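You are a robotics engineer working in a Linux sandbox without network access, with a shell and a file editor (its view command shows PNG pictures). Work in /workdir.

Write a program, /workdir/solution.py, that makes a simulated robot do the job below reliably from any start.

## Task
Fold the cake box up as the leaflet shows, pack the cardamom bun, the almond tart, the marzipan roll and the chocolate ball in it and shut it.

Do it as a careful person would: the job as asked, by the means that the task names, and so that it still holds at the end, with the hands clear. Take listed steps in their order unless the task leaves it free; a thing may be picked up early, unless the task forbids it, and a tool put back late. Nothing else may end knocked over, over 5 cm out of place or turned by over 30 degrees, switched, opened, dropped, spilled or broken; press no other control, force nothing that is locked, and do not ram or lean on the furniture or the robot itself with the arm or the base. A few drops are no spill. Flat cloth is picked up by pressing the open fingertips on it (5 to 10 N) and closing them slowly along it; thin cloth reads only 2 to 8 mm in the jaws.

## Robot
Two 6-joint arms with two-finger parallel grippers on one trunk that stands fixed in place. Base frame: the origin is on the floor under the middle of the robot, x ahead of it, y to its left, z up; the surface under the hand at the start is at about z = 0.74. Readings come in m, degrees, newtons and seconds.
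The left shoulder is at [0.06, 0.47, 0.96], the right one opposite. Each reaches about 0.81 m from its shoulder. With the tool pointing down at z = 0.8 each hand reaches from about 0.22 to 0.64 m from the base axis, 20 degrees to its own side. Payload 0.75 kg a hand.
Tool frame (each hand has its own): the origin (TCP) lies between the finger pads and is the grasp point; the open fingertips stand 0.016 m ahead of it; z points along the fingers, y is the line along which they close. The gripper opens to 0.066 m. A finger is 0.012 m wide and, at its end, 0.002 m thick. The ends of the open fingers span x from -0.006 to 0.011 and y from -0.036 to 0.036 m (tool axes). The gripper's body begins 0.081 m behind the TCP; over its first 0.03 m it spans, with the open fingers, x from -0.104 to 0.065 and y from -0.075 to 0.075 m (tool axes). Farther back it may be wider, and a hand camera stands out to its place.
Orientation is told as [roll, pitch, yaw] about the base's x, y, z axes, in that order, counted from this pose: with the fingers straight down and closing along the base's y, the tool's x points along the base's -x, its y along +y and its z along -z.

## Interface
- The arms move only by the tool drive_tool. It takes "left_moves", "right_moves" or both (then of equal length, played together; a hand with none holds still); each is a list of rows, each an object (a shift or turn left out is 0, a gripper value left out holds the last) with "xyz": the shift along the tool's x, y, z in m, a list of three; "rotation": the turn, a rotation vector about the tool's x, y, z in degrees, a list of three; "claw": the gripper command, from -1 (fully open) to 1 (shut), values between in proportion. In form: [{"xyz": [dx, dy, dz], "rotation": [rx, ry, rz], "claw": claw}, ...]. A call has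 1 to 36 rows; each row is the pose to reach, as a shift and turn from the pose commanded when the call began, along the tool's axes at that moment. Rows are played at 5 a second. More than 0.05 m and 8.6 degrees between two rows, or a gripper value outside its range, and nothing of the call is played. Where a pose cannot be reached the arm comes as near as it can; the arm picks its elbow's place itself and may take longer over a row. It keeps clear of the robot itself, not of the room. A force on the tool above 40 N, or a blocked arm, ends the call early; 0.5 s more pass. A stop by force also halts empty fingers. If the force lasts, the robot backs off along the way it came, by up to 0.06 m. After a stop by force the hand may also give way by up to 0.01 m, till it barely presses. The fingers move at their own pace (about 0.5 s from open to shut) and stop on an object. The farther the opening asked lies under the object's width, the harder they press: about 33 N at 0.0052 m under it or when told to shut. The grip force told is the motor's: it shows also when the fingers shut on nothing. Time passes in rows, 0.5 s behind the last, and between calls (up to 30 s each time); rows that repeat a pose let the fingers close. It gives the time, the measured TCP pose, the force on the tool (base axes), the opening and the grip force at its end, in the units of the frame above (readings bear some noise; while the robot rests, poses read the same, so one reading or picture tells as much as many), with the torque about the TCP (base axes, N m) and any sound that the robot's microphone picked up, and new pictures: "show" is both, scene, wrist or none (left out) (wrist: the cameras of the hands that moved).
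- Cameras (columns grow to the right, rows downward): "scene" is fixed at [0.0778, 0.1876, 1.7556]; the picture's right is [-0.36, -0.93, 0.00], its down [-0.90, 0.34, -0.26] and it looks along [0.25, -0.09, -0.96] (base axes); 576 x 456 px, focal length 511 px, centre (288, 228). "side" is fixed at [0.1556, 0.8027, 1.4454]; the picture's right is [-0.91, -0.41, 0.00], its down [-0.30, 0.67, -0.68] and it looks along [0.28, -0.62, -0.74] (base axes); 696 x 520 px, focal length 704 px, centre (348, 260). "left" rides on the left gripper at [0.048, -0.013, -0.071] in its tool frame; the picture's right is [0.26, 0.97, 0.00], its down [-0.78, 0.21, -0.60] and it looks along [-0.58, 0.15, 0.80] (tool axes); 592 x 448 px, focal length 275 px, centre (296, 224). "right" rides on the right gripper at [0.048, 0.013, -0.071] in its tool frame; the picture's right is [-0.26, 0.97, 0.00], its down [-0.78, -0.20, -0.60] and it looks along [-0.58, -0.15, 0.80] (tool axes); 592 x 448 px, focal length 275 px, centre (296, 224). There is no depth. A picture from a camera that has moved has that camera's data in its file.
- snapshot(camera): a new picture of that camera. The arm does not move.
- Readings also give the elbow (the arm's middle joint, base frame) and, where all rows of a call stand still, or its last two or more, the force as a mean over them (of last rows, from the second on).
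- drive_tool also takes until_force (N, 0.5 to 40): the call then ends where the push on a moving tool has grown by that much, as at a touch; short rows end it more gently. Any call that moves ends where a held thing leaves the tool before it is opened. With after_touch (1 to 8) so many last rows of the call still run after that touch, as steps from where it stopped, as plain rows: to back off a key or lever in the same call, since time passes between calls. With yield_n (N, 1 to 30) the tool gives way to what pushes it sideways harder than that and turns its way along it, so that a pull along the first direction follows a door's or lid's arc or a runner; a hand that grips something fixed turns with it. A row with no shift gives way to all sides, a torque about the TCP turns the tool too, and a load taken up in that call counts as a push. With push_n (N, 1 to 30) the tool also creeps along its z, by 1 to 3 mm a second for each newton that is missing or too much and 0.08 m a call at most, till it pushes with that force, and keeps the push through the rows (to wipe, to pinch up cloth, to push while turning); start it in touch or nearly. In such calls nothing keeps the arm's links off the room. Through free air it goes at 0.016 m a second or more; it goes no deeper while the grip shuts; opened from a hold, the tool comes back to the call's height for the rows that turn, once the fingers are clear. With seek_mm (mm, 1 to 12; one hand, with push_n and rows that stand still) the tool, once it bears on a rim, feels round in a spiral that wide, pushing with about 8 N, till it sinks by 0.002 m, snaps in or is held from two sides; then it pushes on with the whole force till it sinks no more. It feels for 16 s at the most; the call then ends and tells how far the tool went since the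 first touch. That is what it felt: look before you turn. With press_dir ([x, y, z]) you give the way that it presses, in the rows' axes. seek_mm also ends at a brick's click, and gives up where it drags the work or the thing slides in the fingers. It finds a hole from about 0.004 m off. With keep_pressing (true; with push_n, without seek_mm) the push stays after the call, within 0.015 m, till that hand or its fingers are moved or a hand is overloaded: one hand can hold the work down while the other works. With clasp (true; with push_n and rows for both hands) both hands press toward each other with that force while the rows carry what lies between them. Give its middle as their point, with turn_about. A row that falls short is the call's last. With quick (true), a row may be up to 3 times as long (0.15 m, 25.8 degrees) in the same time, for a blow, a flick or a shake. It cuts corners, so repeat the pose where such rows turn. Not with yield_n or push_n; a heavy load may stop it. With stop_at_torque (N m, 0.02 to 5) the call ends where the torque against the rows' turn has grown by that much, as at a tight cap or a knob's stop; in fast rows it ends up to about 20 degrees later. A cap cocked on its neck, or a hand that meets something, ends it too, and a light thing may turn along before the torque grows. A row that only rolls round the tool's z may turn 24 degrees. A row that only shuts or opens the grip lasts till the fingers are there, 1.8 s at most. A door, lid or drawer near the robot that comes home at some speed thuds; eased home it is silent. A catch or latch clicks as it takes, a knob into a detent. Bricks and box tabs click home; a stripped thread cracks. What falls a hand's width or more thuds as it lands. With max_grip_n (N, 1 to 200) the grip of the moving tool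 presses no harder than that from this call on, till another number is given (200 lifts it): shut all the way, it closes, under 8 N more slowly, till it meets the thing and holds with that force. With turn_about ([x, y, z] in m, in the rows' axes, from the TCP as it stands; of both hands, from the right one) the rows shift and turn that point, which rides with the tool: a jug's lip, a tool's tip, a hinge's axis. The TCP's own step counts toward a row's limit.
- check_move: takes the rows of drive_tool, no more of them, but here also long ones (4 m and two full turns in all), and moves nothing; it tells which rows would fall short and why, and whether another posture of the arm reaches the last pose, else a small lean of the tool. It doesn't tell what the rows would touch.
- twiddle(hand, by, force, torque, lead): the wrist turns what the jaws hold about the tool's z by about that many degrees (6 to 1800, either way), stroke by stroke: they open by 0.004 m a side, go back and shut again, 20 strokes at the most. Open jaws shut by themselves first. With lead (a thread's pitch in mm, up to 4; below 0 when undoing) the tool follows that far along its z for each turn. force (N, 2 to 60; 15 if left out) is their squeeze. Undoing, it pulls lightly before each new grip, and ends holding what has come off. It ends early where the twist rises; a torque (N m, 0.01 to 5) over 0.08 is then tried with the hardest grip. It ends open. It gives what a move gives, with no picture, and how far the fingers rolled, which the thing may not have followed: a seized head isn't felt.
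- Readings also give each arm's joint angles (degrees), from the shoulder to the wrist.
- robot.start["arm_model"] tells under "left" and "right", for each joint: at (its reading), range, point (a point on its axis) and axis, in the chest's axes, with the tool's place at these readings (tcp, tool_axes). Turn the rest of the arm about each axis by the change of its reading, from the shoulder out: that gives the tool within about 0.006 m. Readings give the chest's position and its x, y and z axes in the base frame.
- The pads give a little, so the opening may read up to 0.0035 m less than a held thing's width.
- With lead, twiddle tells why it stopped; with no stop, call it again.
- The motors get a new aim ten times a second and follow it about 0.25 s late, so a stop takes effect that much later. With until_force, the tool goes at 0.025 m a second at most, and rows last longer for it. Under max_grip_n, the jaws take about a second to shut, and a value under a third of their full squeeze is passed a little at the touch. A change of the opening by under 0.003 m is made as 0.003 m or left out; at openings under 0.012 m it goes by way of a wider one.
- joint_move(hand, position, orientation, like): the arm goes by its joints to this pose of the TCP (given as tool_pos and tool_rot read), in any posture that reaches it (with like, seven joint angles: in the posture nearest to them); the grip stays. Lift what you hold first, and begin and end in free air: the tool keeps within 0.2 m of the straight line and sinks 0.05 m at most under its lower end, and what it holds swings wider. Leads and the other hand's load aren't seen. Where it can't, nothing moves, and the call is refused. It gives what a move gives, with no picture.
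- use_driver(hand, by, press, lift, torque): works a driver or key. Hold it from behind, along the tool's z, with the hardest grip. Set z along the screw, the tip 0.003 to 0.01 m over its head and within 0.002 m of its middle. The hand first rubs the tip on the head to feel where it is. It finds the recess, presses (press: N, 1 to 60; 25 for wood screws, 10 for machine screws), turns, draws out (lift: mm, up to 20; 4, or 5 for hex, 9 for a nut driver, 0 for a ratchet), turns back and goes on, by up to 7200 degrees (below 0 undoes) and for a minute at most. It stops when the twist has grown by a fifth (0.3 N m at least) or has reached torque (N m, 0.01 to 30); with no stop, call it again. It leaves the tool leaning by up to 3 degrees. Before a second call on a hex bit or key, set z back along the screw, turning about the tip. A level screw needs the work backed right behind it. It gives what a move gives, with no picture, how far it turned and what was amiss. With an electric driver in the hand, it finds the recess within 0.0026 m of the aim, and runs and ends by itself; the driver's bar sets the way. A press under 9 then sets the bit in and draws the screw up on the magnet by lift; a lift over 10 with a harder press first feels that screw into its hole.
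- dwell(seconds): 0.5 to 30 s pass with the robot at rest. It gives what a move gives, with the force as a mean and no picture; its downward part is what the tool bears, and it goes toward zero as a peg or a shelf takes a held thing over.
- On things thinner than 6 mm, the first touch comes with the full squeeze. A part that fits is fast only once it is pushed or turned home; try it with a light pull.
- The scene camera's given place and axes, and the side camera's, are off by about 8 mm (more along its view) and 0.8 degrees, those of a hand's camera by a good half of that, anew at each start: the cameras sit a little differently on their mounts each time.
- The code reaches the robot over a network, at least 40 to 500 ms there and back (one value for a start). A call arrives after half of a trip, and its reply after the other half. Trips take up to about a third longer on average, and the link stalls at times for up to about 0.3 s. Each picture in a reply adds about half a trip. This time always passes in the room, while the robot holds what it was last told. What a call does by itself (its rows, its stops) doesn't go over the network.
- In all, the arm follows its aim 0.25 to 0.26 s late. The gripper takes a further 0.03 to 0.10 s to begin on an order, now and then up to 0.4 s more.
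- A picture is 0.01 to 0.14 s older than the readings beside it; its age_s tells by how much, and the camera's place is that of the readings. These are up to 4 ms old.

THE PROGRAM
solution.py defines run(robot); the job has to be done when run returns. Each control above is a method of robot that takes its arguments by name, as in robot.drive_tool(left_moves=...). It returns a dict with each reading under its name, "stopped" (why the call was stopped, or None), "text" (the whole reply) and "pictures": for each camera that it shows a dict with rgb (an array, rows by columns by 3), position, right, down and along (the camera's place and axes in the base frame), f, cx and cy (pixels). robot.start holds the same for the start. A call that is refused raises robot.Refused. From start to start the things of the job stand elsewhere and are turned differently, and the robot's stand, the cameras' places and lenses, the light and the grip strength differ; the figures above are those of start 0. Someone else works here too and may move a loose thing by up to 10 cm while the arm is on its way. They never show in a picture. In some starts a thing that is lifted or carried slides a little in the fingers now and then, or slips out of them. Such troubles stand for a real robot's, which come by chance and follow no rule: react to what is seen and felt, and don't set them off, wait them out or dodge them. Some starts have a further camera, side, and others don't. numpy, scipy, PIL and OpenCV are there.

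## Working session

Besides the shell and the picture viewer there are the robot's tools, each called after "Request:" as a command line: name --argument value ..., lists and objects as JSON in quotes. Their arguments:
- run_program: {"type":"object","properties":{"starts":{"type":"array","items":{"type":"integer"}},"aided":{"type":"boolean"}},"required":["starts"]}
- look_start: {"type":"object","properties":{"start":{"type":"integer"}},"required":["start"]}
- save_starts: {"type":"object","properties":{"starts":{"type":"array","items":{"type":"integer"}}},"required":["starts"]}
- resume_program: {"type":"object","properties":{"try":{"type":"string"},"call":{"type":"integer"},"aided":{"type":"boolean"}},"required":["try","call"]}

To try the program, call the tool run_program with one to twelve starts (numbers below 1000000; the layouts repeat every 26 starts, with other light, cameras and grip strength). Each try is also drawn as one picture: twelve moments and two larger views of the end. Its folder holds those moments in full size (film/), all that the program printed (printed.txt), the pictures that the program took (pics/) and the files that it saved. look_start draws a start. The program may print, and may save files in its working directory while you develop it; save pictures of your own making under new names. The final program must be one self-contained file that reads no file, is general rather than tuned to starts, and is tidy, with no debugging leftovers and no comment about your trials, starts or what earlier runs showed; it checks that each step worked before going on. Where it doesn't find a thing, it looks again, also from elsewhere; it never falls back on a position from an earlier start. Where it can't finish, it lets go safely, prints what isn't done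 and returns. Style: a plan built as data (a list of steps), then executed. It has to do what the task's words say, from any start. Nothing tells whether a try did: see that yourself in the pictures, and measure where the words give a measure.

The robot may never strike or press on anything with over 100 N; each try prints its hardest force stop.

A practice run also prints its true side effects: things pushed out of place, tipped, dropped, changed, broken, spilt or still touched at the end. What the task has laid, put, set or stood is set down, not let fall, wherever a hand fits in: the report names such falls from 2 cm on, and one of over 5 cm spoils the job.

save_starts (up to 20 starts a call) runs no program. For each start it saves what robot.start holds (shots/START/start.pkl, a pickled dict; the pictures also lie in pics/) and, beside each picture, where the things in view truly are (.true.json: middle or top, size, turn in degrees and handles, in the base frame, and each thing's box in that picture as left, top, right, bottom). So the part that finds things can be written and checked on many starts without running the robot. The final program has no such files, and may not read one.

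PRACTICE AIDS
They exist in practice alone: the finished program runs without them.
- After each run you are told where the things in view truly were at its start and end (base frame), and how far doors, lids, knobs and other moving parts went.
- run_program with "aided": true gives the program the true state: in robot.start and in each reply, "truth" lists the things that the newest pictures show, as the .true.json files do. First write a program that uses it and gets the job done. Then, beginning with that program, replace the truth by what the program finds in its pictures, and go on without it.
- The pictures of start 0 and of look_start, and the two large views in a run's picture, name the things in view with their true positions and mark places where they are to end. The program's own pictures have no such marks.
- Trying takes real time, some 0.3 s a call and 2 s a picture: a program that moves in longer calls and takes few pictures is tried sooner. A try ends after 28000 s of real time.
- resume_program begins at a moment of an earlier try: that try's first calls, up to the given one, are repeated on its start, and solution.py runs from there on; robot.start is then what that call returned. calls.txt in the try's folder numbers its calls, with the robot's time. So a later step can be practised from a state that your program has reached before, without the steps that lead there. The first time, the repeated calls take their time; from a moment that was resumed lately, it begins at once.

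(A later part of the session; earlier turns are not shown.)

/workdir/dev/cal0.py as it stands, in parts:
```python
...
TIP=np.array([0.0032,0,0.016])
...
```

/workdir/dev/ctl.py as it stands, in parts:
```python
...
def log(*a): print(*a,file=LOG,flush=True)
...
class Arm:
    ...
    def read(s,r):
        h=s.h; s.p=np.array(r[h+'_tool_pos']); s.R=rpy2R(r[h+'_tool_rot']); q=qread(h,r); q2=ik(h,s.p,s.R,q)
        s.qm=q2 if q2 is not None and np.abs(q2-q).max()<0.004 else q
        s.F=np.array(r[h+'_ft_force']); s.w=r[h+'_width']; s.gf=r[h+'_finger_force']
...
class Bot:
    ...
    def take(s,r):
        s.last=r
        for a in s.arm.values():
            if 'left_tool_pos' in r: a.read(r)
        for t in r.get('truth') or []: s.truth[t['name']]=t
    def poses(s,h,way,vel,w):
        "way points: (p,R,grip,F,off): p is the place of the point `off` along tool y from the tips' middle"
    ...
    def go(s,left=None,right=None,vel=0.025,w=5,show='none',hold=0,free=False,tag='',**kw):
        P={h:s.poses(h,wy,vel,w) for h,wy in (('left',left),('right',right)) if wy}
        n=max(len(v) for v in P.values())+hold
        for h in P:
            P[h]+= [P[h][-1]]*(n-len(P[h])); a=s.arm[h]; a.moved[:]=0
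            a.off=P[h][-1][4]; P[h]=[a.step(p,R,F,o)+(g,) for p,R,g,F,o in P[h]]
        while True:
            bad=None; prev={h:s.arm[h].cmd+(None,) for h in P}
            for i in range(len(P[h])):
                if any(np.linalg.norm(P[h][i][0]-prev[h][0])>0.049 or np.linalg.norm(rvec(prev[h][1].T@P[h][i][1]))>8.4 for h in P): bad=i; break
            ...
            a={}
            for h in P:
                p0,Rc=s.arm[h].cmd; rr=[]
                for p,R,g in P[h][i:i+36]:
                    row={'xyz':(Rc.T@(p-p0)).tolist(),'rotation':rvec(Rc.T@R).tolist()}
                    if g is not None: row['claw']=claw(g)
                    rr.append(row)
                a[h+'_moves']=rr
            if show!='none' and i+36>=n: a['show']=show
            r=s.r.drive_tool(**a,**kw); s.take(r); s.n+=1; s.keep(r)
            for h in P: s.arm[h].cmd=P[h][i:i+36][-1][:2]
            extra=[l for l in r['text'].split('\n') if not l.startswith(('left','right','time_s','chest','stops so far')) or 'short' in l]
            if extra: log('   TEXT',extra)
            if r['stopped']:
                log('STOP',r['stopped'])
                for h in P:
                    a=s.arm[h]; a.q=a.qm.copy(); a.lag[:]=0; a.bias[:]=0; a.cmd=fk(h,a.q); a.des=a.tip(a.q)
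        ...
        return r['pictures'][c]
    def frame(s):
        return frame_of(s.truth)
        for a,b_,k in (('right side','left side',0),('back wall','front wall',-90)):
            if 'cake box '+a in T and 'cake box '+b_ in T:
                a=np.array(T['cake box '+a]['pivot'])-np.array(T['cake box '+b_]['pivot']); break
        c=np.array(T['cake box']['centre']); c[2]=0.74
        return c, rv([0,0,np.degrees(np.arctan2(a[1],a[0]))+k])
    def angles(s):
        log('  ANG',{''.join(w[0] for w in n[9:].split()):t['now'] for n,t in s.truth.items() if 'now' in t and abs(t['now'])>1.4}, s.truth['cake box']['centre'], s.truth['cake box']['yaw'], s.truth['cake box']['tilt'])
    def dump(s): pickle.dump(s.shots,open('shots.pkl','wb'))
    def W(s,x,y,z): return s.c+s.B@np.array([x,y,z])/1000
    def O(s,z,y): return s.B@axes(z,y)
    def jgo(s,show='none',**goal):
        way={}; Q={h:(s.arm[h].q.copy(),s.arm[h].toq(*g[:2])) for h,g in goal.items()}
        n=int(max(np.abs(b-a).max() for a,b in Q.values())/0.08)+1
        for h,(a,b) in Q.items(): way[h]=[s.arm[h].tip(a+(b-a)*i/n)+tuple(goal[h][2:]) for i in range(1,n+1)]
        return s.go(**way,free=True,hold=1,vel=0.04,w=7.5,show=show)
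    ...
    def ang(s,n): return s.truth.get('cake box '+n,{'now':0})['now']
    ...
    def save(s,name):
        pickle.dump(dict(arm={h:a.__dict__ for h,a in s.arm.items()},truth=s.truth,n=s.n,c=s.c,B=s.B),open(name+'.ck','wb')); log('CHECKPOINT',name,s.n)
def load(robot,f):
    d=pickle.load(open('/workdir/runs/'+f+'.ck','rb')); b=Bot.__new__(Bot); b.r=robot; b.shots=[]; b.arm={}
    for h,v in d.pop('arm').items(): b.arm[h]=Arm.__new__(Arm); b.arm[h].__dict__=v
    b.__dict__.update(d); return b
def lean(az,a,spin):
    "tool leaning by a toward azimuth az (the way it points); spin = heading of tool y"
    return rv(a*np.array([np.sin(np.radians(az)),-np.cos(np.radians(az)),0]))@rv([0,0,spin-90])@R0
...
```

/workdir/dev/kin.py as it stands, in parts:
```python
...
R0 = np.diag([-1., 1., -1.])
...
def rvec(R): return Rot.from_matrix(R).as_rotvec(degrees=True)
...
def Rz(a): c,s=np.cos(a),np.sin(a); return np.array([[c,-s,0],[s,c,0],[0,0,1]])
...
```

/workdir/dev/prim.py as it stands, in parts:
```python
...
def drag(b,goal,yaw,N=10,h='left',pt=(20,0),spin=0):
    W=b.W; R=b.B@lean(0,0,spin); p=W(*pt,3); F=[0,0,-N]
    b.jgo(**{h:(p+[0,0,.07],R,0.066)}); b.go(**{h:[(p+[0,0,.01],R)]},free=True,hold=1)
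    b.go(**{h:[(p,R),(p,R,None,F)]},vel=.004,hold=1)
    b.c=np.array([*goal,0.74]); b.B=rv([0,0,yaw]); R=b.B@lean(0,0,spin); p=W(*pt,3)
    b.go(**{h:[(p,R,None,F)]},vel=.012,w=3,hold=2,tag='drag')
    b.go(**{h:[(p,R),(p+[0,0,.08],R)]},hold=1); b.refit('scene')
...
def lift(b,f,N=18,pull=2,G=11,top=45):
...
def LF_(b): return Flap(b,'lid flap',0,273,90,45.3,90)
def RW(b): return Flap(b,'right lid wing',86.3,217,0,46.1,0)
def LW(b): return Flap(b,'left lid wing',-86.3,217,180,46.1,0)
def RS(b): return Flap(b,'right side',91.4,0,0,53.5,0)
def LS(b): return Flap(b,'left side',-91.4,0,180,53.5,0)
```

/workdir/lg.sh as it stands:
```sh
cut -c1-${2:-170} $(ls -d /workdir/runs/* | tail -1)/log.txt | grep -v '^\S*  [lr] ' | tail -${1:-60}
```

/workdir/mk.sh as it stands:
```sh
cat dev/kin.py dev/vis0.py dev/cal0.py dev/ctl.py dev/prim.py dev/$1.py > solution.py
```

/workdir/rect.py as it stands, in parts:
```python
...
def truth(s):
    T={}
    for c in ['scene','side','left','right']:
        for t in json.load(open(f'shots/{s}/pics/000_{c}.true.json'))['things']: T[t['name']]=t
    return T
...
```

```bash
cd /workdir; python3 - <<'E'
s=open('dev/ctl.py').read()
s=s.replace("        for t in r.get('truth') or []: s.truth[t['name']]=t","        for t in r.get('truth') or []: s.truth[t['name']]=t\n        if r.get('truth') and r.get('pictures'): s.fresh={t['name']:t for t in r['truth']}")
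a=s.index("    def frame(s):"); b=s.index("    def angles(s):")
s=s[:a]+'''    def frame(s):
        T=s.fresh; flat=lambda *ns: all(abs(s.ang(n))<2.5 for n in ns); A=[];P=[];D=[]
        K={'right side':(91.4,0,-90),'left side':(-91.4,0,90),'front wall':(0,-76.5,180),'back wall':(0,76.6,0)}
        if flat('front wall'): K['wall top']=(0,-129.7,180)
        if flat('back wall'): K['lid']=(0,130,0)
        if flat('back wall','lid'): K.update({'right lid wing':(86.3,201.5,-90),'left lid wing':(-86.3,201.5,90),'lid flap':(0,273,0)})
        if 'cake box' in T: A.append(0); P.append(complex(*T['cake box']['centre'][:2])); D.append(np.exp(1j*np.radians(T['cake box']['yaw'])))
        for k,(x,y,a) in K.items():
            t=T.get('cake box '+k)
            if t: A.append(complex(x,y)/1000); P.append(complex(*t['pivot'][:2])); D.append(complex(*t['axis'][:2])*np.exp(-1j*np.radians(a)))
        if not A: return s.c,s.B
        A=np.array(A);P=np.array(P); r=((P-P.mean())*np.conj(A-A.mean())).sum()+np.mean(D)*.015; r/=abs(r); c=P.mean()-r*A.mean()
        return np.array([c.real,c.imag,0.74]),Rz(np.angle(r))
'''+s[b:]
s=s.replace("s.truth['cake box']['centre'], s.truth['cake box']['yaw'], s.truth['cake box']['tilt'])","np.round(s.frame()[0][:2]*1000),round(rvec(s.frame()[1])[2],1),s.truth['cake box']['tilt'] or '')")
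s=s.replace("b.__dict__.update(d); return b","b.__dict__.update(d); b.fresh=b.truth; return b")
open('dev/ctl.py','w').write(s)
E
./mk.sh e13
```

```text
(no output)
```

Request:
resume_program --try "016_start19" --call 22 --aided true

```text
start 19: the program ran to its end; ended at 150 s after 35 calls; force stops 2, the hardest at 42 N; side effects: none; picture: runs/019_start19/film.png
truly, at the start (base frame, m): cake box middle [0.314, 0.13, 0.741], turned -5.0 degrees; cardamom bun middle [0.374, -0.297, 0.757], turned 47.0 degrees; cake box inside top [0.314, 0.132, 0.743], turned -5.0 degrees; almond tart middle [0.364, -0.173, 0.757], turned 131.0 degrees; marzipan roll middle [0.304, -0.236, 0.756], turned 142.0 degrees; chocolate ball middle [0.433, -0.238, 0.759], turned 47.0 degrees; cake box front wall middle [0.305, 0.027, 0.741], turned to -0.0 degrees (shut 90.0, open 0.0); cake box wall top middle [0.303, -0.002, 0.741], turned to -0.0 degrees (shut 90.0, open 0.0); cake box right front ear middle [0.423, 0.018, 0.741], turned to -0.0 degrees (shut 90.0, open 0.0); cake box right side middle [0.432, 0.12, 0.741], turned to -0.0 degrees (shut 90.0, open 0.0); cake box inner wall middle [0.3, -0.032, 0.741], turned to -0.0 degrees (shut 90.0, open 0.0); cake box left front ear middle [0.188, 0.038, 0.741], turned to -0.0 degrees (shut 90.0, open 0.0); cake box back wall middle [0.323, 0.233, 0.741], turned to -0.0 degrees (shut 90.0, open 0.0); cake box left side middle [0.196, 0.14, 0.741], turned to -0.0 degrees (shut 90.0, open 0.0); cake box right back ear middle [0.44, 0.223, 0.741], turned to 0.0 degrees (shut 90.0, open 0.0); cake tray middle [0.367, -0.235, 0.745], turned 47.0 degrees
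truly, at the end (base frame, m): cake box middle [0.311, 0.162, 0.742], turned 1.0 degrees; cardamom bun middle [0.374, -0.297, 0.757], turned 47.0 degrees; cake box inside top [0.311, 0.164, 0.743], turned 1.0 degrees; almond tart middle [0.364, -0.173, 0.757], turned 131.0 degrees; marzipan roll middle [0.304, -0.236, 0.756], turned 142.0 degrees; chocolate ball middle [0.433, -0.238, 0.759], turned 47.0 degrees; cake box inner wall middle [0.315, 0.0, 0.748], turned to 6.7 degrees (shut 90.0, open 0.0); cake box wall top middle [0.314, 0.029, 0.742], turned to 5.5 degrees (shut 90.0, open 0.0); cake box front wall middle [0.313, 0.059, 0.742], turned to 0.3 degrees (shut 90.0, open 0.0); cake box right front ear middle [0.431, 0.062, 0.742], turned to 0.6 degrees (shut 90.0, open 0.0); cake box left front ear middle [0.195, 0.056, 0.742], turned to 0.1 degrees (shut 90.0, open 0.0); cake box right side middle [0.429, 0.165, 0.742], turned to 0.0 degrees (shut 90.0, open 0.0); cake box left side middle [0.192, 0.159, 0.742], turned to 0.2 degrees (shut 90.0, open 0.0); cake tray middle [0.367, -0.235, 0.745], turned 47.0 degrees; cake box back wall middle [0.308, 0.265, 0.742], turned to 0.1 degrees (shut 90.0, open 0.0); cake box right back ear middle [0.426, 0.267, 0.742], turned to 0.5 degrees (shut 90.0, open 0.0)
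truly, parts that move: cake box front wall turns from 90 (shut) to 0 (open) degrees: -0 at the start, -0.1 to 0.3 on the way, 0.3 at the end; cake box wall top turns from 90 (shut) to 0 (open) degrees: -0 at the start, -0 to 22.1 on the way, 5.5 at the end; cake box right front ear turns from 90 (shut) to 0 (open) degrees: -0 at the start, -0 to 0.6 on the way, 0.6 at the end; cake box right side turns from 90 (shut) to 0 (open) degrees: -0 at the start, -0 to -0 on the way, 0 at the end; cake box inner wall turns from 90 (shut) to 0 (open) degrees: -0 at the start, -0 to 25.9 on the way, 6.7 at the end; cake box left front ear turns from 90 (shut) to 0 (open) degrees: -0 at the start, -0 to 0.1 on the way, 0.1 at the end; cake box back wall turns from 90 (shut) to 0 (open) degrees: -0 at the start, -0 to 0.1 on the way, 0.1 at the end; cake box left side turns from 90 (shut) to 0 (open) degrees: -0 at the start, -0 to 0.2 on the way, 0.2 at the end
```

```bash
cd /workdir; ./lg.sh
```

```text
left side
   TEXT ["left hand out of reach, approached as far as the arm can: row 2 (row 2: the arm would meet the robot's body; short by 0.012 m and 0.0 degrees)"]
   TEXT ["left hand out of reach, approached as far as the arm can: row 1 (row 1: the arm would meet the robot's body; short by 0.017 m and 0.0 degrees)"]
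26 touch l 76.7 [-93.9   1.8  44. ] e [ 0.8  1.8 41.6] [ 0.3 -0.2  0.1] F [ 1. -1.  4.] w 0.0393 0.0
27 lean l 79.3 [-58.1  11.4  46.8] e [26.3 11.4 25.6] [ 2.  -7.4 -4.3] F [-12.  10.   3.] w 0.0 12.5
  ANG {} [354. 162.] -0.3 
  ANG {} [354. 162.] -0.3 
right side
33 touch l 93.7 [89.7  5.6  4.4] e [-4.4  4.8  2.3] [ 1.3 -0.7 -2.1] F [0. 1. 2.] w 0.0406 0.2
34 lean l 96.3 [36.7 12.9  7.6] e [-49.   12.9 -13.6] [-0.1 12.2  0. ] F [ 3. -3.  2.] w 0.0 0.0
  ANG {} [330. 166.] -2.1 
  ANG {} [328. 165.] -2.3 
right lid wing
40 touch l 110.0 [ 70.1 209.1   4.9] e [-9.9 -8.5  2.4] [-1.4  0.  -1.3] F [ 1. -1.  3.] w 0.0439 0.1
   TEXT ["left hand out of reach, approached as far as the arm can: row 7 (row 7: the arm can't take that pose from this posture; short by 0.008 m and 2.0 degrees)"]
41 lean l 112.5 [ -2.1 214.7   3.8] e [-82.9  -2.3 -14.7] [-0.9 29.4 -1.4] F [ 7. -1. -4.] w 0.0009 0.1
  ANG {} [319. 160.] 0.9 
   TEXT ["left hand out of reach, approached as far as the arm can: row 2 (row 2: the arm can't take that pose from this posture; short by 0.018 m and 4.0 degrees)"]
  ANG {} [317. 159.] 1.1 
lid flap
   TEXT ['left hand out of reach, approached as far as the arm can: row 9 (row 9: joint 4 at its end (1 is at the shoulder); short by 0.009 m and 5.0 degrees)']
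   TEXT ['left hand out of reach, approached as far as the arm can: row 1 (row 1: joint 4 at its end (1 is at the shoulder); short by 0.013 m and 5.0 degrees)']
   TEXT ['left hand out of reach, approached as far as the arm can: row 1 (row 1: joint 4 at its end (1 is at the shoulder); short by 0.013 m and 4.0 degrees)']
47 touch l 124.0 [ 10.4 220.8  22.4] e [ 23.6 -55.7  25.8] [  7.6 -28.  -50.7] F [ 6. -2. -3.] w 0.036 0.0
   TEXT ["left hand out of reach, approached as far as the arm can: row 3 (row 3: the arm would meet the robot's body; short by 0.029 m and 6.0 degrees)", 'stopped in row
STOP stopped in row 4 (left hand): the force on the tool passed its limit at 40 N (the readings are from after the stop); the commanded pose is now the measured one
48 lean l 125.8 [-18.5 216.3   4.4] e [0. 0. 0.] [0. 0. 0.] F [-0.  4.  9.] w 0.006 0.1
  ANG {} [315. 158.] 1.4 
   TEXT ['stopped in row 5 (left hand): the force on the tool passed its limit at 42 N (the readings are from after the stop); the commanded pose is now the measured one'
STOP stopped in row 5 (left hand): the force on the tool passed its limit at 42 N (the readings are from after the stop); the commanded pose is now the measured one
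  ANG {} [317. 167.] 1.7 
inner wall
54 touch l 142.4 [  -5.8 -127.4    2.7] e [-5.9 -0.6  0.1] [-0.6  0.8 -0.2] F [ 6. -8. 26.] w 0.0613 5.2
55 lean l 145.0 [  -1.9 -129.9    4.6] e [-4.4  1.8  2.3] [ 1.3 -3.6 -4.2] F [  0. -10.  21.] w 0.0529 9.4
  ANG {'wt': 22.1, 'iw': 25.9} [320. 171.] 0.1 
  ANG {'wt': 5.5, 'iw': 6.7} [311. 162.] 1.4 
CHECKPOINT lifted 57
```

```bash
cd /workdir; cat > dev/e14.py <<'E'
import re
def run(robot):
    b=Bot(robot)
    b.jgo(left=(np.array([0.35,0.2,0.9]),R0),right=(np.array([0.30,-0.35,0.98]),R0))
    def chk(h,poses,w=None):
        p0,Rc=b.arm[h].cmd
        rows=[{'xyz':(Rc.T@(p-R@TIP-p0)).tolist(),'rotation':rvec(Rc.T@R).tolist()} for p,R in poses]
        return robot.check_move(**{h+'_moves':rows})['text']
    first=True
    for y in (0.1,0.3):
      for z in (0.743,0.79):
        for nm,R in [('s0',lean(0,0,0)),('s90',lean(0,0,90)),('s180',lean(0,0,175)),('s0 out25',lean(0,25,0)),('s0 out48',lean(0,48,0)),('s0 in25',lean(180,25,0)),('s0 in48',lean(180,48,0)),('s90 -y45',lean(-90,45,90))]:
            xs=np.arange(0.46,0.14,-0.01)
            t=chk('left',[(np.array([.40,y,.85]),R)]+[(np.array([x,y,z]),R) for x in xs])
            if first: log(t); first=False
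            m=re.findall(r'row[s]? (\d+)[^:]*: ([^;]*);',t)
            log(y,z,nm,[(round(xs[max(int(a)-2,0)],2),c[-22:]) for a,c in m][:2])
E
./mk.sh e14
```

```text
(no output)
```

Request:
run_program --starts '[19]' --aided true

```text
start 19: the program ran to its end; ended at 12 s after 33 calls; force stops 0; side effects: none; picture: runs/020_start19/film.png
truly, at the start (base frame, m): cake box middle [0.314, 0.13, 0.741], turned -5.0 degrees; cardamom bun middle [0.374, -0.297, 0.757], turned 47.0 degrees; cake box inside top [0.314, 0.132, 0.743], turned -5.0 degrees; almond tart middle [0.364, -0.173, 0.757], turned 131.0 degrees; marzipan roll middle [0.304, -0.236, 0.756], turned 142.0 degrees; chocolate ball middle [0.433, -0.238, 0.759], turned 47.0 degrees; cake box front wall middle [0.305, 0.027, 0.741], turned to -0.0 degrees (shut 90.0, open 0.0); cake box wall top middle [0.303, -0.002, 0.741], turned to -0.0 degrees (shut 90.0, open 0.0); cake box right front ear middle [0.423, 0.018, 0.741], turned to -0.0 degrees (shut 90.0, open 0.0); cake box right side middle [0.432, 0.12, 0.741], turned to -0.0 degrees (shut 90.0, open 0.0); cake box inner wall middle [0.3, -0.032, 0.741], turned to -0.0 degrees (shut 90.0, open 0.0); cake box left front ear middle [0.188, 0.038, 0.741], turned to -0.0 degrees (shut 90.0, open 0.0); cake box back wall middle [0.323, 0.233, 0.741], turned to -0.0 degrees (shut 90.0, open 0.0); cake box left side middle [0.196, 0.14, 0.741], turned to -0.0 degrees (shut 90.0, open 0.0); cake box right back ear middle [0.44, 0.223, 0.741], turned to 0.0 degrees (shut 90.0, open 0.0); cake tray middle [0.367, -0.235, 0.745], turned 47.0 degrees
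truly, at the end (base frame, m): cake box middle [0.314, 0.13, 0.741], turned -5.0 degrees; cardamom bun middle [0.374, -0.297, 0.757], turned 47.0 degrees; cake box inside top [0.314, 0.132, 0.743], turned -5.0 degrees; almond tart middle [0.364, -0.173, 0.757], turned 131.0 degrees; marzipan roll middle [0.304, -0.236, 0.756], turned 142.0 degrees; chocolate ball middle [0.433, -0.238, 0.759], turned 47.0 degrees; cake box back wall middle [0.323, 0.233, 0.741], turned to -0.0 degrees (shut 90.0, open 0.0); cake box right back ear middle [0.44, 0.223, 0.741], turned to 0.0 degrees (shut 90.0, open 0.0); cake box right side middle [0.432, 0.12, 0.741], turned to -0.0 degrees (shut 90.0, open 0.0); cake box lid middle [0.331, 0.331, 0.741], turned to 0.0 degrees (shut 90.0, open 0.0); cake box right lid wing middle [0.438, 0.325, 0.741], turned to 0.0 degrees (shut 90.0, open 0.0); cake box left back ear middle [0.205, 0.242, 0.741], turned to 0.0 degrees (shut 90.0, open 0.0); cake box left side middle [0.196, 0.14, 0.741], turned to -0.0 degrees (shut 90.0, open 0.0); cake box front wall middle [0.305, 0.027, 0.741], turned to -0.0 degrees (shut 90.0, open 0.0); cake box left lid wing middle [0.224, 0.343, 0.741], turned to 0.0 degrees (shut 90.0, open 0.0); cake box right front ear middle [0.423, 0.018, 0.741], turned to -0.0 degrees (shut 90.0, open 0.0)
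truly, parts that move: cake box front wall turns from 90 (shut) to 0 (open) degrees: -0 at the start, -0 to -0 on the way, -0 at the end; cake box wall top turns from 90 (shut) to 0 (open) degrees: -0 at the start, -0 to -0 on the way, -0 at the end; cake box right front ear turns from 90 (shut) to 0 (open) degrees: -0 at the start, -0 to -0 on the way, -0 at the end; cake box right side turns from 90 (shut) to 0 (open) degrees: -0 at the start, -0 to -0 on the way, -0 at the end; cake box inner wall turns from 90 (shut) to 0 (open) degrees: -0 at the start, -0 to -0 on the way, -0 at the end; cake box left front ear turns from 90 (shut) to 0 (open) degrees: -0 at the start, -0 to -0 on the way, -0 at the end; cake box back wall turns from 90 (shut) to 0 (open) degrees: -0 at the start, -0 to -0 on the way, -0 at the end; cake box left side turns from 90 (shut) to 0 (open) degrees: -0 at the start, -0 to -0 on the way, -0 at the end
```

```bash
cd /workdir; ./lg.sh 60 600
```

```text
left hand would fall short: row 25, 26, 27, 28, 29, 30, 31, 32, 33 (row 25: the arm would meet the robot's body; short by 0.006 m and 0.0 degrees; no clear posture reaches the last pose from here)
0.1 0.743 s0 [(np.float64(0.23), " meet the robot's body")]
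0.1 0.743 s90 [(np.float64(0.19), " meet the robot's body")]
0.1 0.743 s180 [(np.float64(0.23), " meet the robot's body")]
0.1 0.743 s0 out25 [(np.float64(0.28), " meet the robot's body")]
0.1 0.743 s0 out48 [(np.float64(0.32), " meet the robot's body")]
0.1 0.743 s0 in25 [(np.float64(0.46), '(1 is at the shoulder)')]
0.1 0.743 s0 in48 [(np.float64(0.46), '(1 is at the shoulder)')]
0.1 0.743 s90 -y45 [(np.float64(0.23), " meet the robot's body")]
0.1 0.79 s0 [(np.float64(0.22), " meet the robot's body")]
0.1 0.79 s90 [(np.float64(0.18), " meet the robot's body")]
0.1 0.79 s180 [(np.float64(0.22), " meet the robot's body")]
0.1 0.79 s0 out25 [(np.float64(0.25), " meet the robot's body")]
0.1 0.79 s0 out48 [(np.float64(0.3), " meet the robot's body")]
0.1 0.79 s0 in25 [(np.float64(0.46), '(1 is at the shoulder)')]
0.1 0.79 s0 in48 [(np.float64(0.46), '(1 is at the shoulder)')]
0.1 0.79 s90 -y45 [(np.float64(0.19), " meet the robot's body")]
0.3 0.743 s0 [(np.float64(0.24), " meet the robot's body")]
0.3 0.743 s90 [(np.float64(0.22), " meet the robot's body")]
0.3 0.743 s180 [(np.float64(0.24), " meet the robot's body")]
0.3 0.743 s0 out25 [(np.float64(0.28), " meet the robot's body")]
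0.3 0.743 s0 out48 [(np.float64(0.32), " meet the robot's body")]
0.3 0.743 s0 in25 [(np.float64(0.2), " meet the robot's body")]
0.3 0.743 s0 in48 [(np.float64(0.46), '(1 is at the shoulder)')]
0.3 0.743 s90 -y45 [(np.float64(0.23), " meet the robot's body")]
0.3 0.79 s0 [(np.float64(0.22), " meet the robot's body")]
0.3 0.79 s90 [(np.float64(0.18), " meet the robot's body")]
0.3 0.79 s180 [(np.float64(0.22), " meet the robot's body")]
0.3 0.79 s0 out25 [(np.float64(0.25), " meet the robot's body")]
0.3 0.79 s0 out48 [(np.float64(0.3), " meet the robot's body")]
0.3 0.79 s0 in25 [(np.float64(0.2), " meet the robot's body")]
0.3 0.79 s0 in48 [(np.float64(0.19), " meet the robot's body")]
0.3 0.79 s90 -y45 [(np.float64(0.19), " meet the robot's body")]
```

```bash
cd /workdir
python3 - <<'E'
s=open('dev/ctl.py').read()
s=s.replace("""            if show!='none' and i+36>=n: a['show']=show""","""            t=s.r.check_move(**a)['text']; s.n+=1
            if 'short' in t: raise ValueError(tag+' '+t[:300])
            if show!='none' and i+36>=n: a['show']=show""")
s=s.replace("""        P={h:s.poses(h,wy,vel,w) for""","""        old={h:copy.deepcopy(a.__dict__) for h,a in s.arm.items()}; n0=s.n
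        try: return s.go_(left,right,vel,w,show,hold,free,tag,**kw)
        except ValueError:
            if s.n<=n0+1:
                for h,a in s.arm.items(): a.__dict__=old[h]
            raise
    def go_(s,left,right,vel,w,show,hold,free,tag,**kw):
        P={h:s.poses(h,wy,vel,w) for""")
s="import copy\n"+s
open('dev/ctl.py','w').write(s)
E
cat > dev/e13.py <<'E'
def run(robot):
    b=load(robot,'016_start19/dragged')
    drag(b,(0.385,0.135),0); b.save('dragged')
    for F in (LS,RS,RW,LF_,LW):
        f=F(b); log(f.name)
        try: lift(b,f)
        except ValueError as e:
            log(e); p,R=b.arm['left'].des; b.go(left=[(p+[0,0,.06],R,.066)])
    b.save('lifted')
E
./mk.sh e13
```

```text
(no output)
```

Request:
resume_program --try "016_start19" --call 22 --aided true

```text
start 19: the program ran to its end; ended at 175 s after 81 calls; force stops 2, the hardest at 48 N; side effects: cake box lid is still touched; picture: runs/021_start19/film.png
truly, at the start (base frame, m): cake box middle [0.314, 0.13, 0.741], turned -5.0 degrees; cardamom bun middle [0.374, -0.297, 0.757], turned 47.0 degrees; cake box inside top [0.314, 0.132, 0.743], turned -5.0 degrees; almond tart middle [0.364, -0.173, 0.757], turned 131.0 degrees; marzipan roll middle [0.304, -0.236, 0.756], turned 142.0 degrees; chocolate ball middle [0.433, -0.238, 0.759], turned 47.0 degrees; cake box front wall middle [0.305, 0.027, 0.741], turned to -0.0 degrees (shut 90.0, open 0.0); cake box wall top middle [0.303, -0.002, 0.741], turned to -0.0 degrees (shut 90.0, open 0.0); cake box right front ear middle [0.423, 0.018, 0.741], turned to -0.0 degrees (shut 90.0, open 0.0); cake box right side middle [0.432, 0.12, 0.741], turned to -0.0 degrees (shut 90.0, open 0.0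); cake box inner wall middle [0.3, -0.032, 0.741], turned to -0.0 degrees (shut 90.0, open 0.0); cake box left front ear middle [0.188, 0.038, 0.741], turned to -0.0 degrees (shut 90.0, open 0.0); cake box back wall middle [0.323, 0.233, 0.741], turned to -0.0 degrees (shut 90.0, open 0.0); cake box left side middle [0.196, 0.14, 0.741], turned to -0.0 degrees (shut 90.0, open 0.0); cake box right back ear middle [0.44, 0.223, 0.741], turned to 0.0 degrees (shut 90.0, open 0.0); cake tray middle [0.367, -0.235, 0.745], turned 47.0 degrees
truly, at the end (base frame, m): cake box middle [0.354, 0.141, 0.882], turned 7.0 degrees; cardamom bun middle [0.374, -0.297, 0.757], turned 47.0 degrees; cake box inside top [0.352, 0.142, 0.883], turned 7.0 degrees; almond tart middle [0.364, -0.173, 0.757], turned 131.0 degrees; marzipan roll middle [0.304, -0.236, 0.756], turned 142.0 degrees; chocolate ball middle [0.433, -0.238, 0.759], turned 47.0 degrees; cake box left lid wing middle [0.271, 0.336, 0.793], turned to 0.4 degrees (shut 90.0, open 0.0); cake box lid middle [0.33, 0.34, 0.882], turned to -4.0 degrees (shut 90.0, open 0.0); cake box lid flap middle [0.318, 0.432, 0.883], turned to 18.8 degrees (shut 90.0, open 0.0); cake box left back ear middle [0.271, 0.234, 0.788], turned to 0.0 degrees (shut 90.0, open 0.0); cake box back wall middle [0.338, 0.243, 0.884], turned to -2.6 degrees (shut 90.0, open 0.0); cake box right lid wing middle [0.386, 0.35, 0.973], turned to 6.0 degrees (shut 90.0, open 0.0); cake box left side middle [0.288, 0.133, 0.785], turned to 4.4 degrees (shut 90.0, open 0.0); cake box right back ear middle [0.401, 0.249, 0.984], turned to 0.1 degrees (shut 90.0, open 0.0); cake tray middle [0.367, -0.235, 0.745], turned 47.0 degrees; cake box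 right side middle [0.418, 0.148, 0.981], turned to 0.2 degrees (shut 90.0, open 0.0)
truly, parts that move: cake box front wall turns from 90 (shut) to 0 (open) degrees: -0 at the start, -0 to 0.1 on the way, 0.1 at the end; cake box wall top turns from 90 (shut) to 0 (open) degrees: -0 at the start, -0 to -0 on the way, 0 at the end; cake box right front ear turns from 90 (shut) to 0 (open) degrees: -0 at the start, -0 to 0.1 on the way, 0.1 at the end; cake box right side turns from 90 (shut) to 0 (open) degrees: -0 at the start, -0 to 0.2 on the way, 0.2 at the end; cake box inner wall turns from 90 (shut) to 0 (open) degrees: -0 at the start, -0 to -0 on the way, -0 at the end; cake box left front ear turns from 90 (shut) to 0 (open) degrees: -0 at the start, -0 to -0 on the way, 0 at the end; cake box back wall turns from 90 (shut) to 0 (open) degrees: -0 at the start, -2.6 to -0 on the way, -2.6 at the end; cake box left side turns from 90 (shut) to 0 (open) degrees: -0 at the start, -0 to 4.4 on the way, 4.4 at the end
```

```bash
cd /workdir; ./lg.sh
```

```text
30 drag l 78.1 [17.   3.1  3. ] e [-3.   3.1 -0. ] [0.8 0.6 0.5] F [-14.  12.  17.] w 0.065 0.1
  ANG {} [384. 138.] 0.9 
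CHECKPOINT dragged 33
left side
41 touch l 89.4 [-83.8   1.7   2.9] e [-1.4  1.   0.3] [-0.2  0.7  1.1] F [ 3. -1. 22.] w 0.0639 2.8
43 lean l 92.4 [-82.2  10.4   3.4] e [ 18.9  10.7 -11.3] [ 0.9 -5.6 -3.2] F [-9.  0. 20.] w 0.0204 0.1
  ANG {'ls': 4.4} [386. 142.] -0.8 
  ANG {'ls': 4.4} [391. 138.] 0.6 
right side
55 touch l 108.7 [82.4 -0.8  2. ] e [-1.  -1.1 -0.6] [ 0.2 -0.6 -0.6] F [ 10. -10.  23.] w 0.0619 5.6
57 lean l 111.8 [78.2 -3.6  4. ] e [-22.6  -2.9 -11.9] [-3.6  4.5  3.7] F [ 1. -2. 14.] w 0.0165 0.1
  ANG {'ls': 4.4} [384. 135.] 1.8 
  ANG {'ls': 4.4} [387. 136.] 1.8 
right lid wing
69 touch l 128.0 [ 71.8 216.2   2.1] e [-0.2 -0.8 -0.6] [-0.2 -0.3 -0. ] F [-2.  2. 22.] w 0.0597 2.5
71 lean l 131.2 [ 76.  212.8   3.3] e [-14.8  -3.9  -9.8] [-2.2  4.   0.7] F [-3.  1. 25.] w 0.0166 0.1
  ANG {'ls': 4.4, 'rlw': 6.0} [390. 134.] 1.9 
  ANG {'ls': 4.4, 'rlw': 6.0} [390. 134.] 1.5 
lid flap
83 touch l 149.0 [ -1.9 256.9   1.8] e [-1.2  0.2 -0.8] [ 0.5  0.1 -1.5] F [ 6. -1. 27.] w 0.0621 2.7
   TEXT ['stopped in row 8 (left hand): the force on the tool passed its limit at 48 N (the readings are from after the stop); the commanded pose is now the measured one'
STOP stopped in row 8 (left hand): the force on the tool passed its limit at 48 N (the readings are from after the stop); the commanded pose is now the measured one
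85 lean l 151.5 [ -1.2 252.9   3. ] e [0. 0. 0.] [0. 0. 0.] F [ 5. -2.  9.] w 0.0643 0.1
  ANG {'ls': 4.4, 'lf': 18.8, 'rlw': 6.0} [398. 132.] 3.2 
  ANG {'ls': 4.4, 'lf': 18.8, 'rlw': 6.0} [397. 140.] 2.7 
left lid wing
97 touch l 166.8 [-74.2 217.8   2.4] e [-3.9  0.7 -0.2] [-0.1  0.5  0.2] F [-7.  6. 33.] w 0.0633 2.7
99 lean l 169.7 [-79.2 219.    3.3] e [15.2  2.2 -9.8] [-0.3 -4.3 -1.3] F [-3. -2. 16.] w 0.0168 0.0
  ANG {'ls': 4.4, 'lf': 18.8, 'rlw': 6.0} [393. 140.] 3.0 
   TEXT ['stopped in row 3 (left hand): the force on the tool passed its limit at 45 N (the readings are from after the stop); the commanded pose is now the measured one'
STOP stopped in row 3 (left hand): the force on the tool passed its limit at 45 N (the readings are from after the stop); the commanded pose is now the measured one
  ANG {'bw': -2.6, 'ls': 4.4, 'lf': 18.8, 'l': -4.2, 'rlw': 6.0} [355. 141.] 8.1 56
CHECKPOINT lifted 103
```

```bash
cd /workdir; ls; wc -l dev/*.py; cat mk.sh lg.sh
```

```text
dev
geo.py
lg.sh
mk.sh
pics
rect.py
runs
shots
solution.py
start0
v
    8 dev/a1.py
   13 dev/a2.py
   18 dev/a3.py
   40 dev/a4.py
   29 dev/a5.py
   61 dev/a6.py
   47 dev/cal0.py
  154 dev/ctl.py
   14 dev/e1.py
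   24 dev/e10.py
    3 dev/e11.py
   10 dev/e12.py
    9 dev/e13.py
   17 dev/e14.py
   21 dev/e2.py
   23 dev/e3.py
   15 dev/e4.py
   15 dev/e5.py
   20 dev/e6.py
   19 dev/e7.py
   19 dev/e8.py
   21 dev/e9.py
   37 dev/kin.py
   90 dev/lib0.py
   15 dev/mont.py
   47 dev/prim.py
   68 dev/vis0.py
  857 total
cat dev/kin.py dev/vis0.py dev/cal0.py dev/ctl.py dev/prim.py dev/$1.py > solution.py
cut -c1-${2:-170} $(ls -d /workdir/runs/* | tail -1)/log.txt | grep -v '^\S*  [lr] ' | tail -${1:-60}
```

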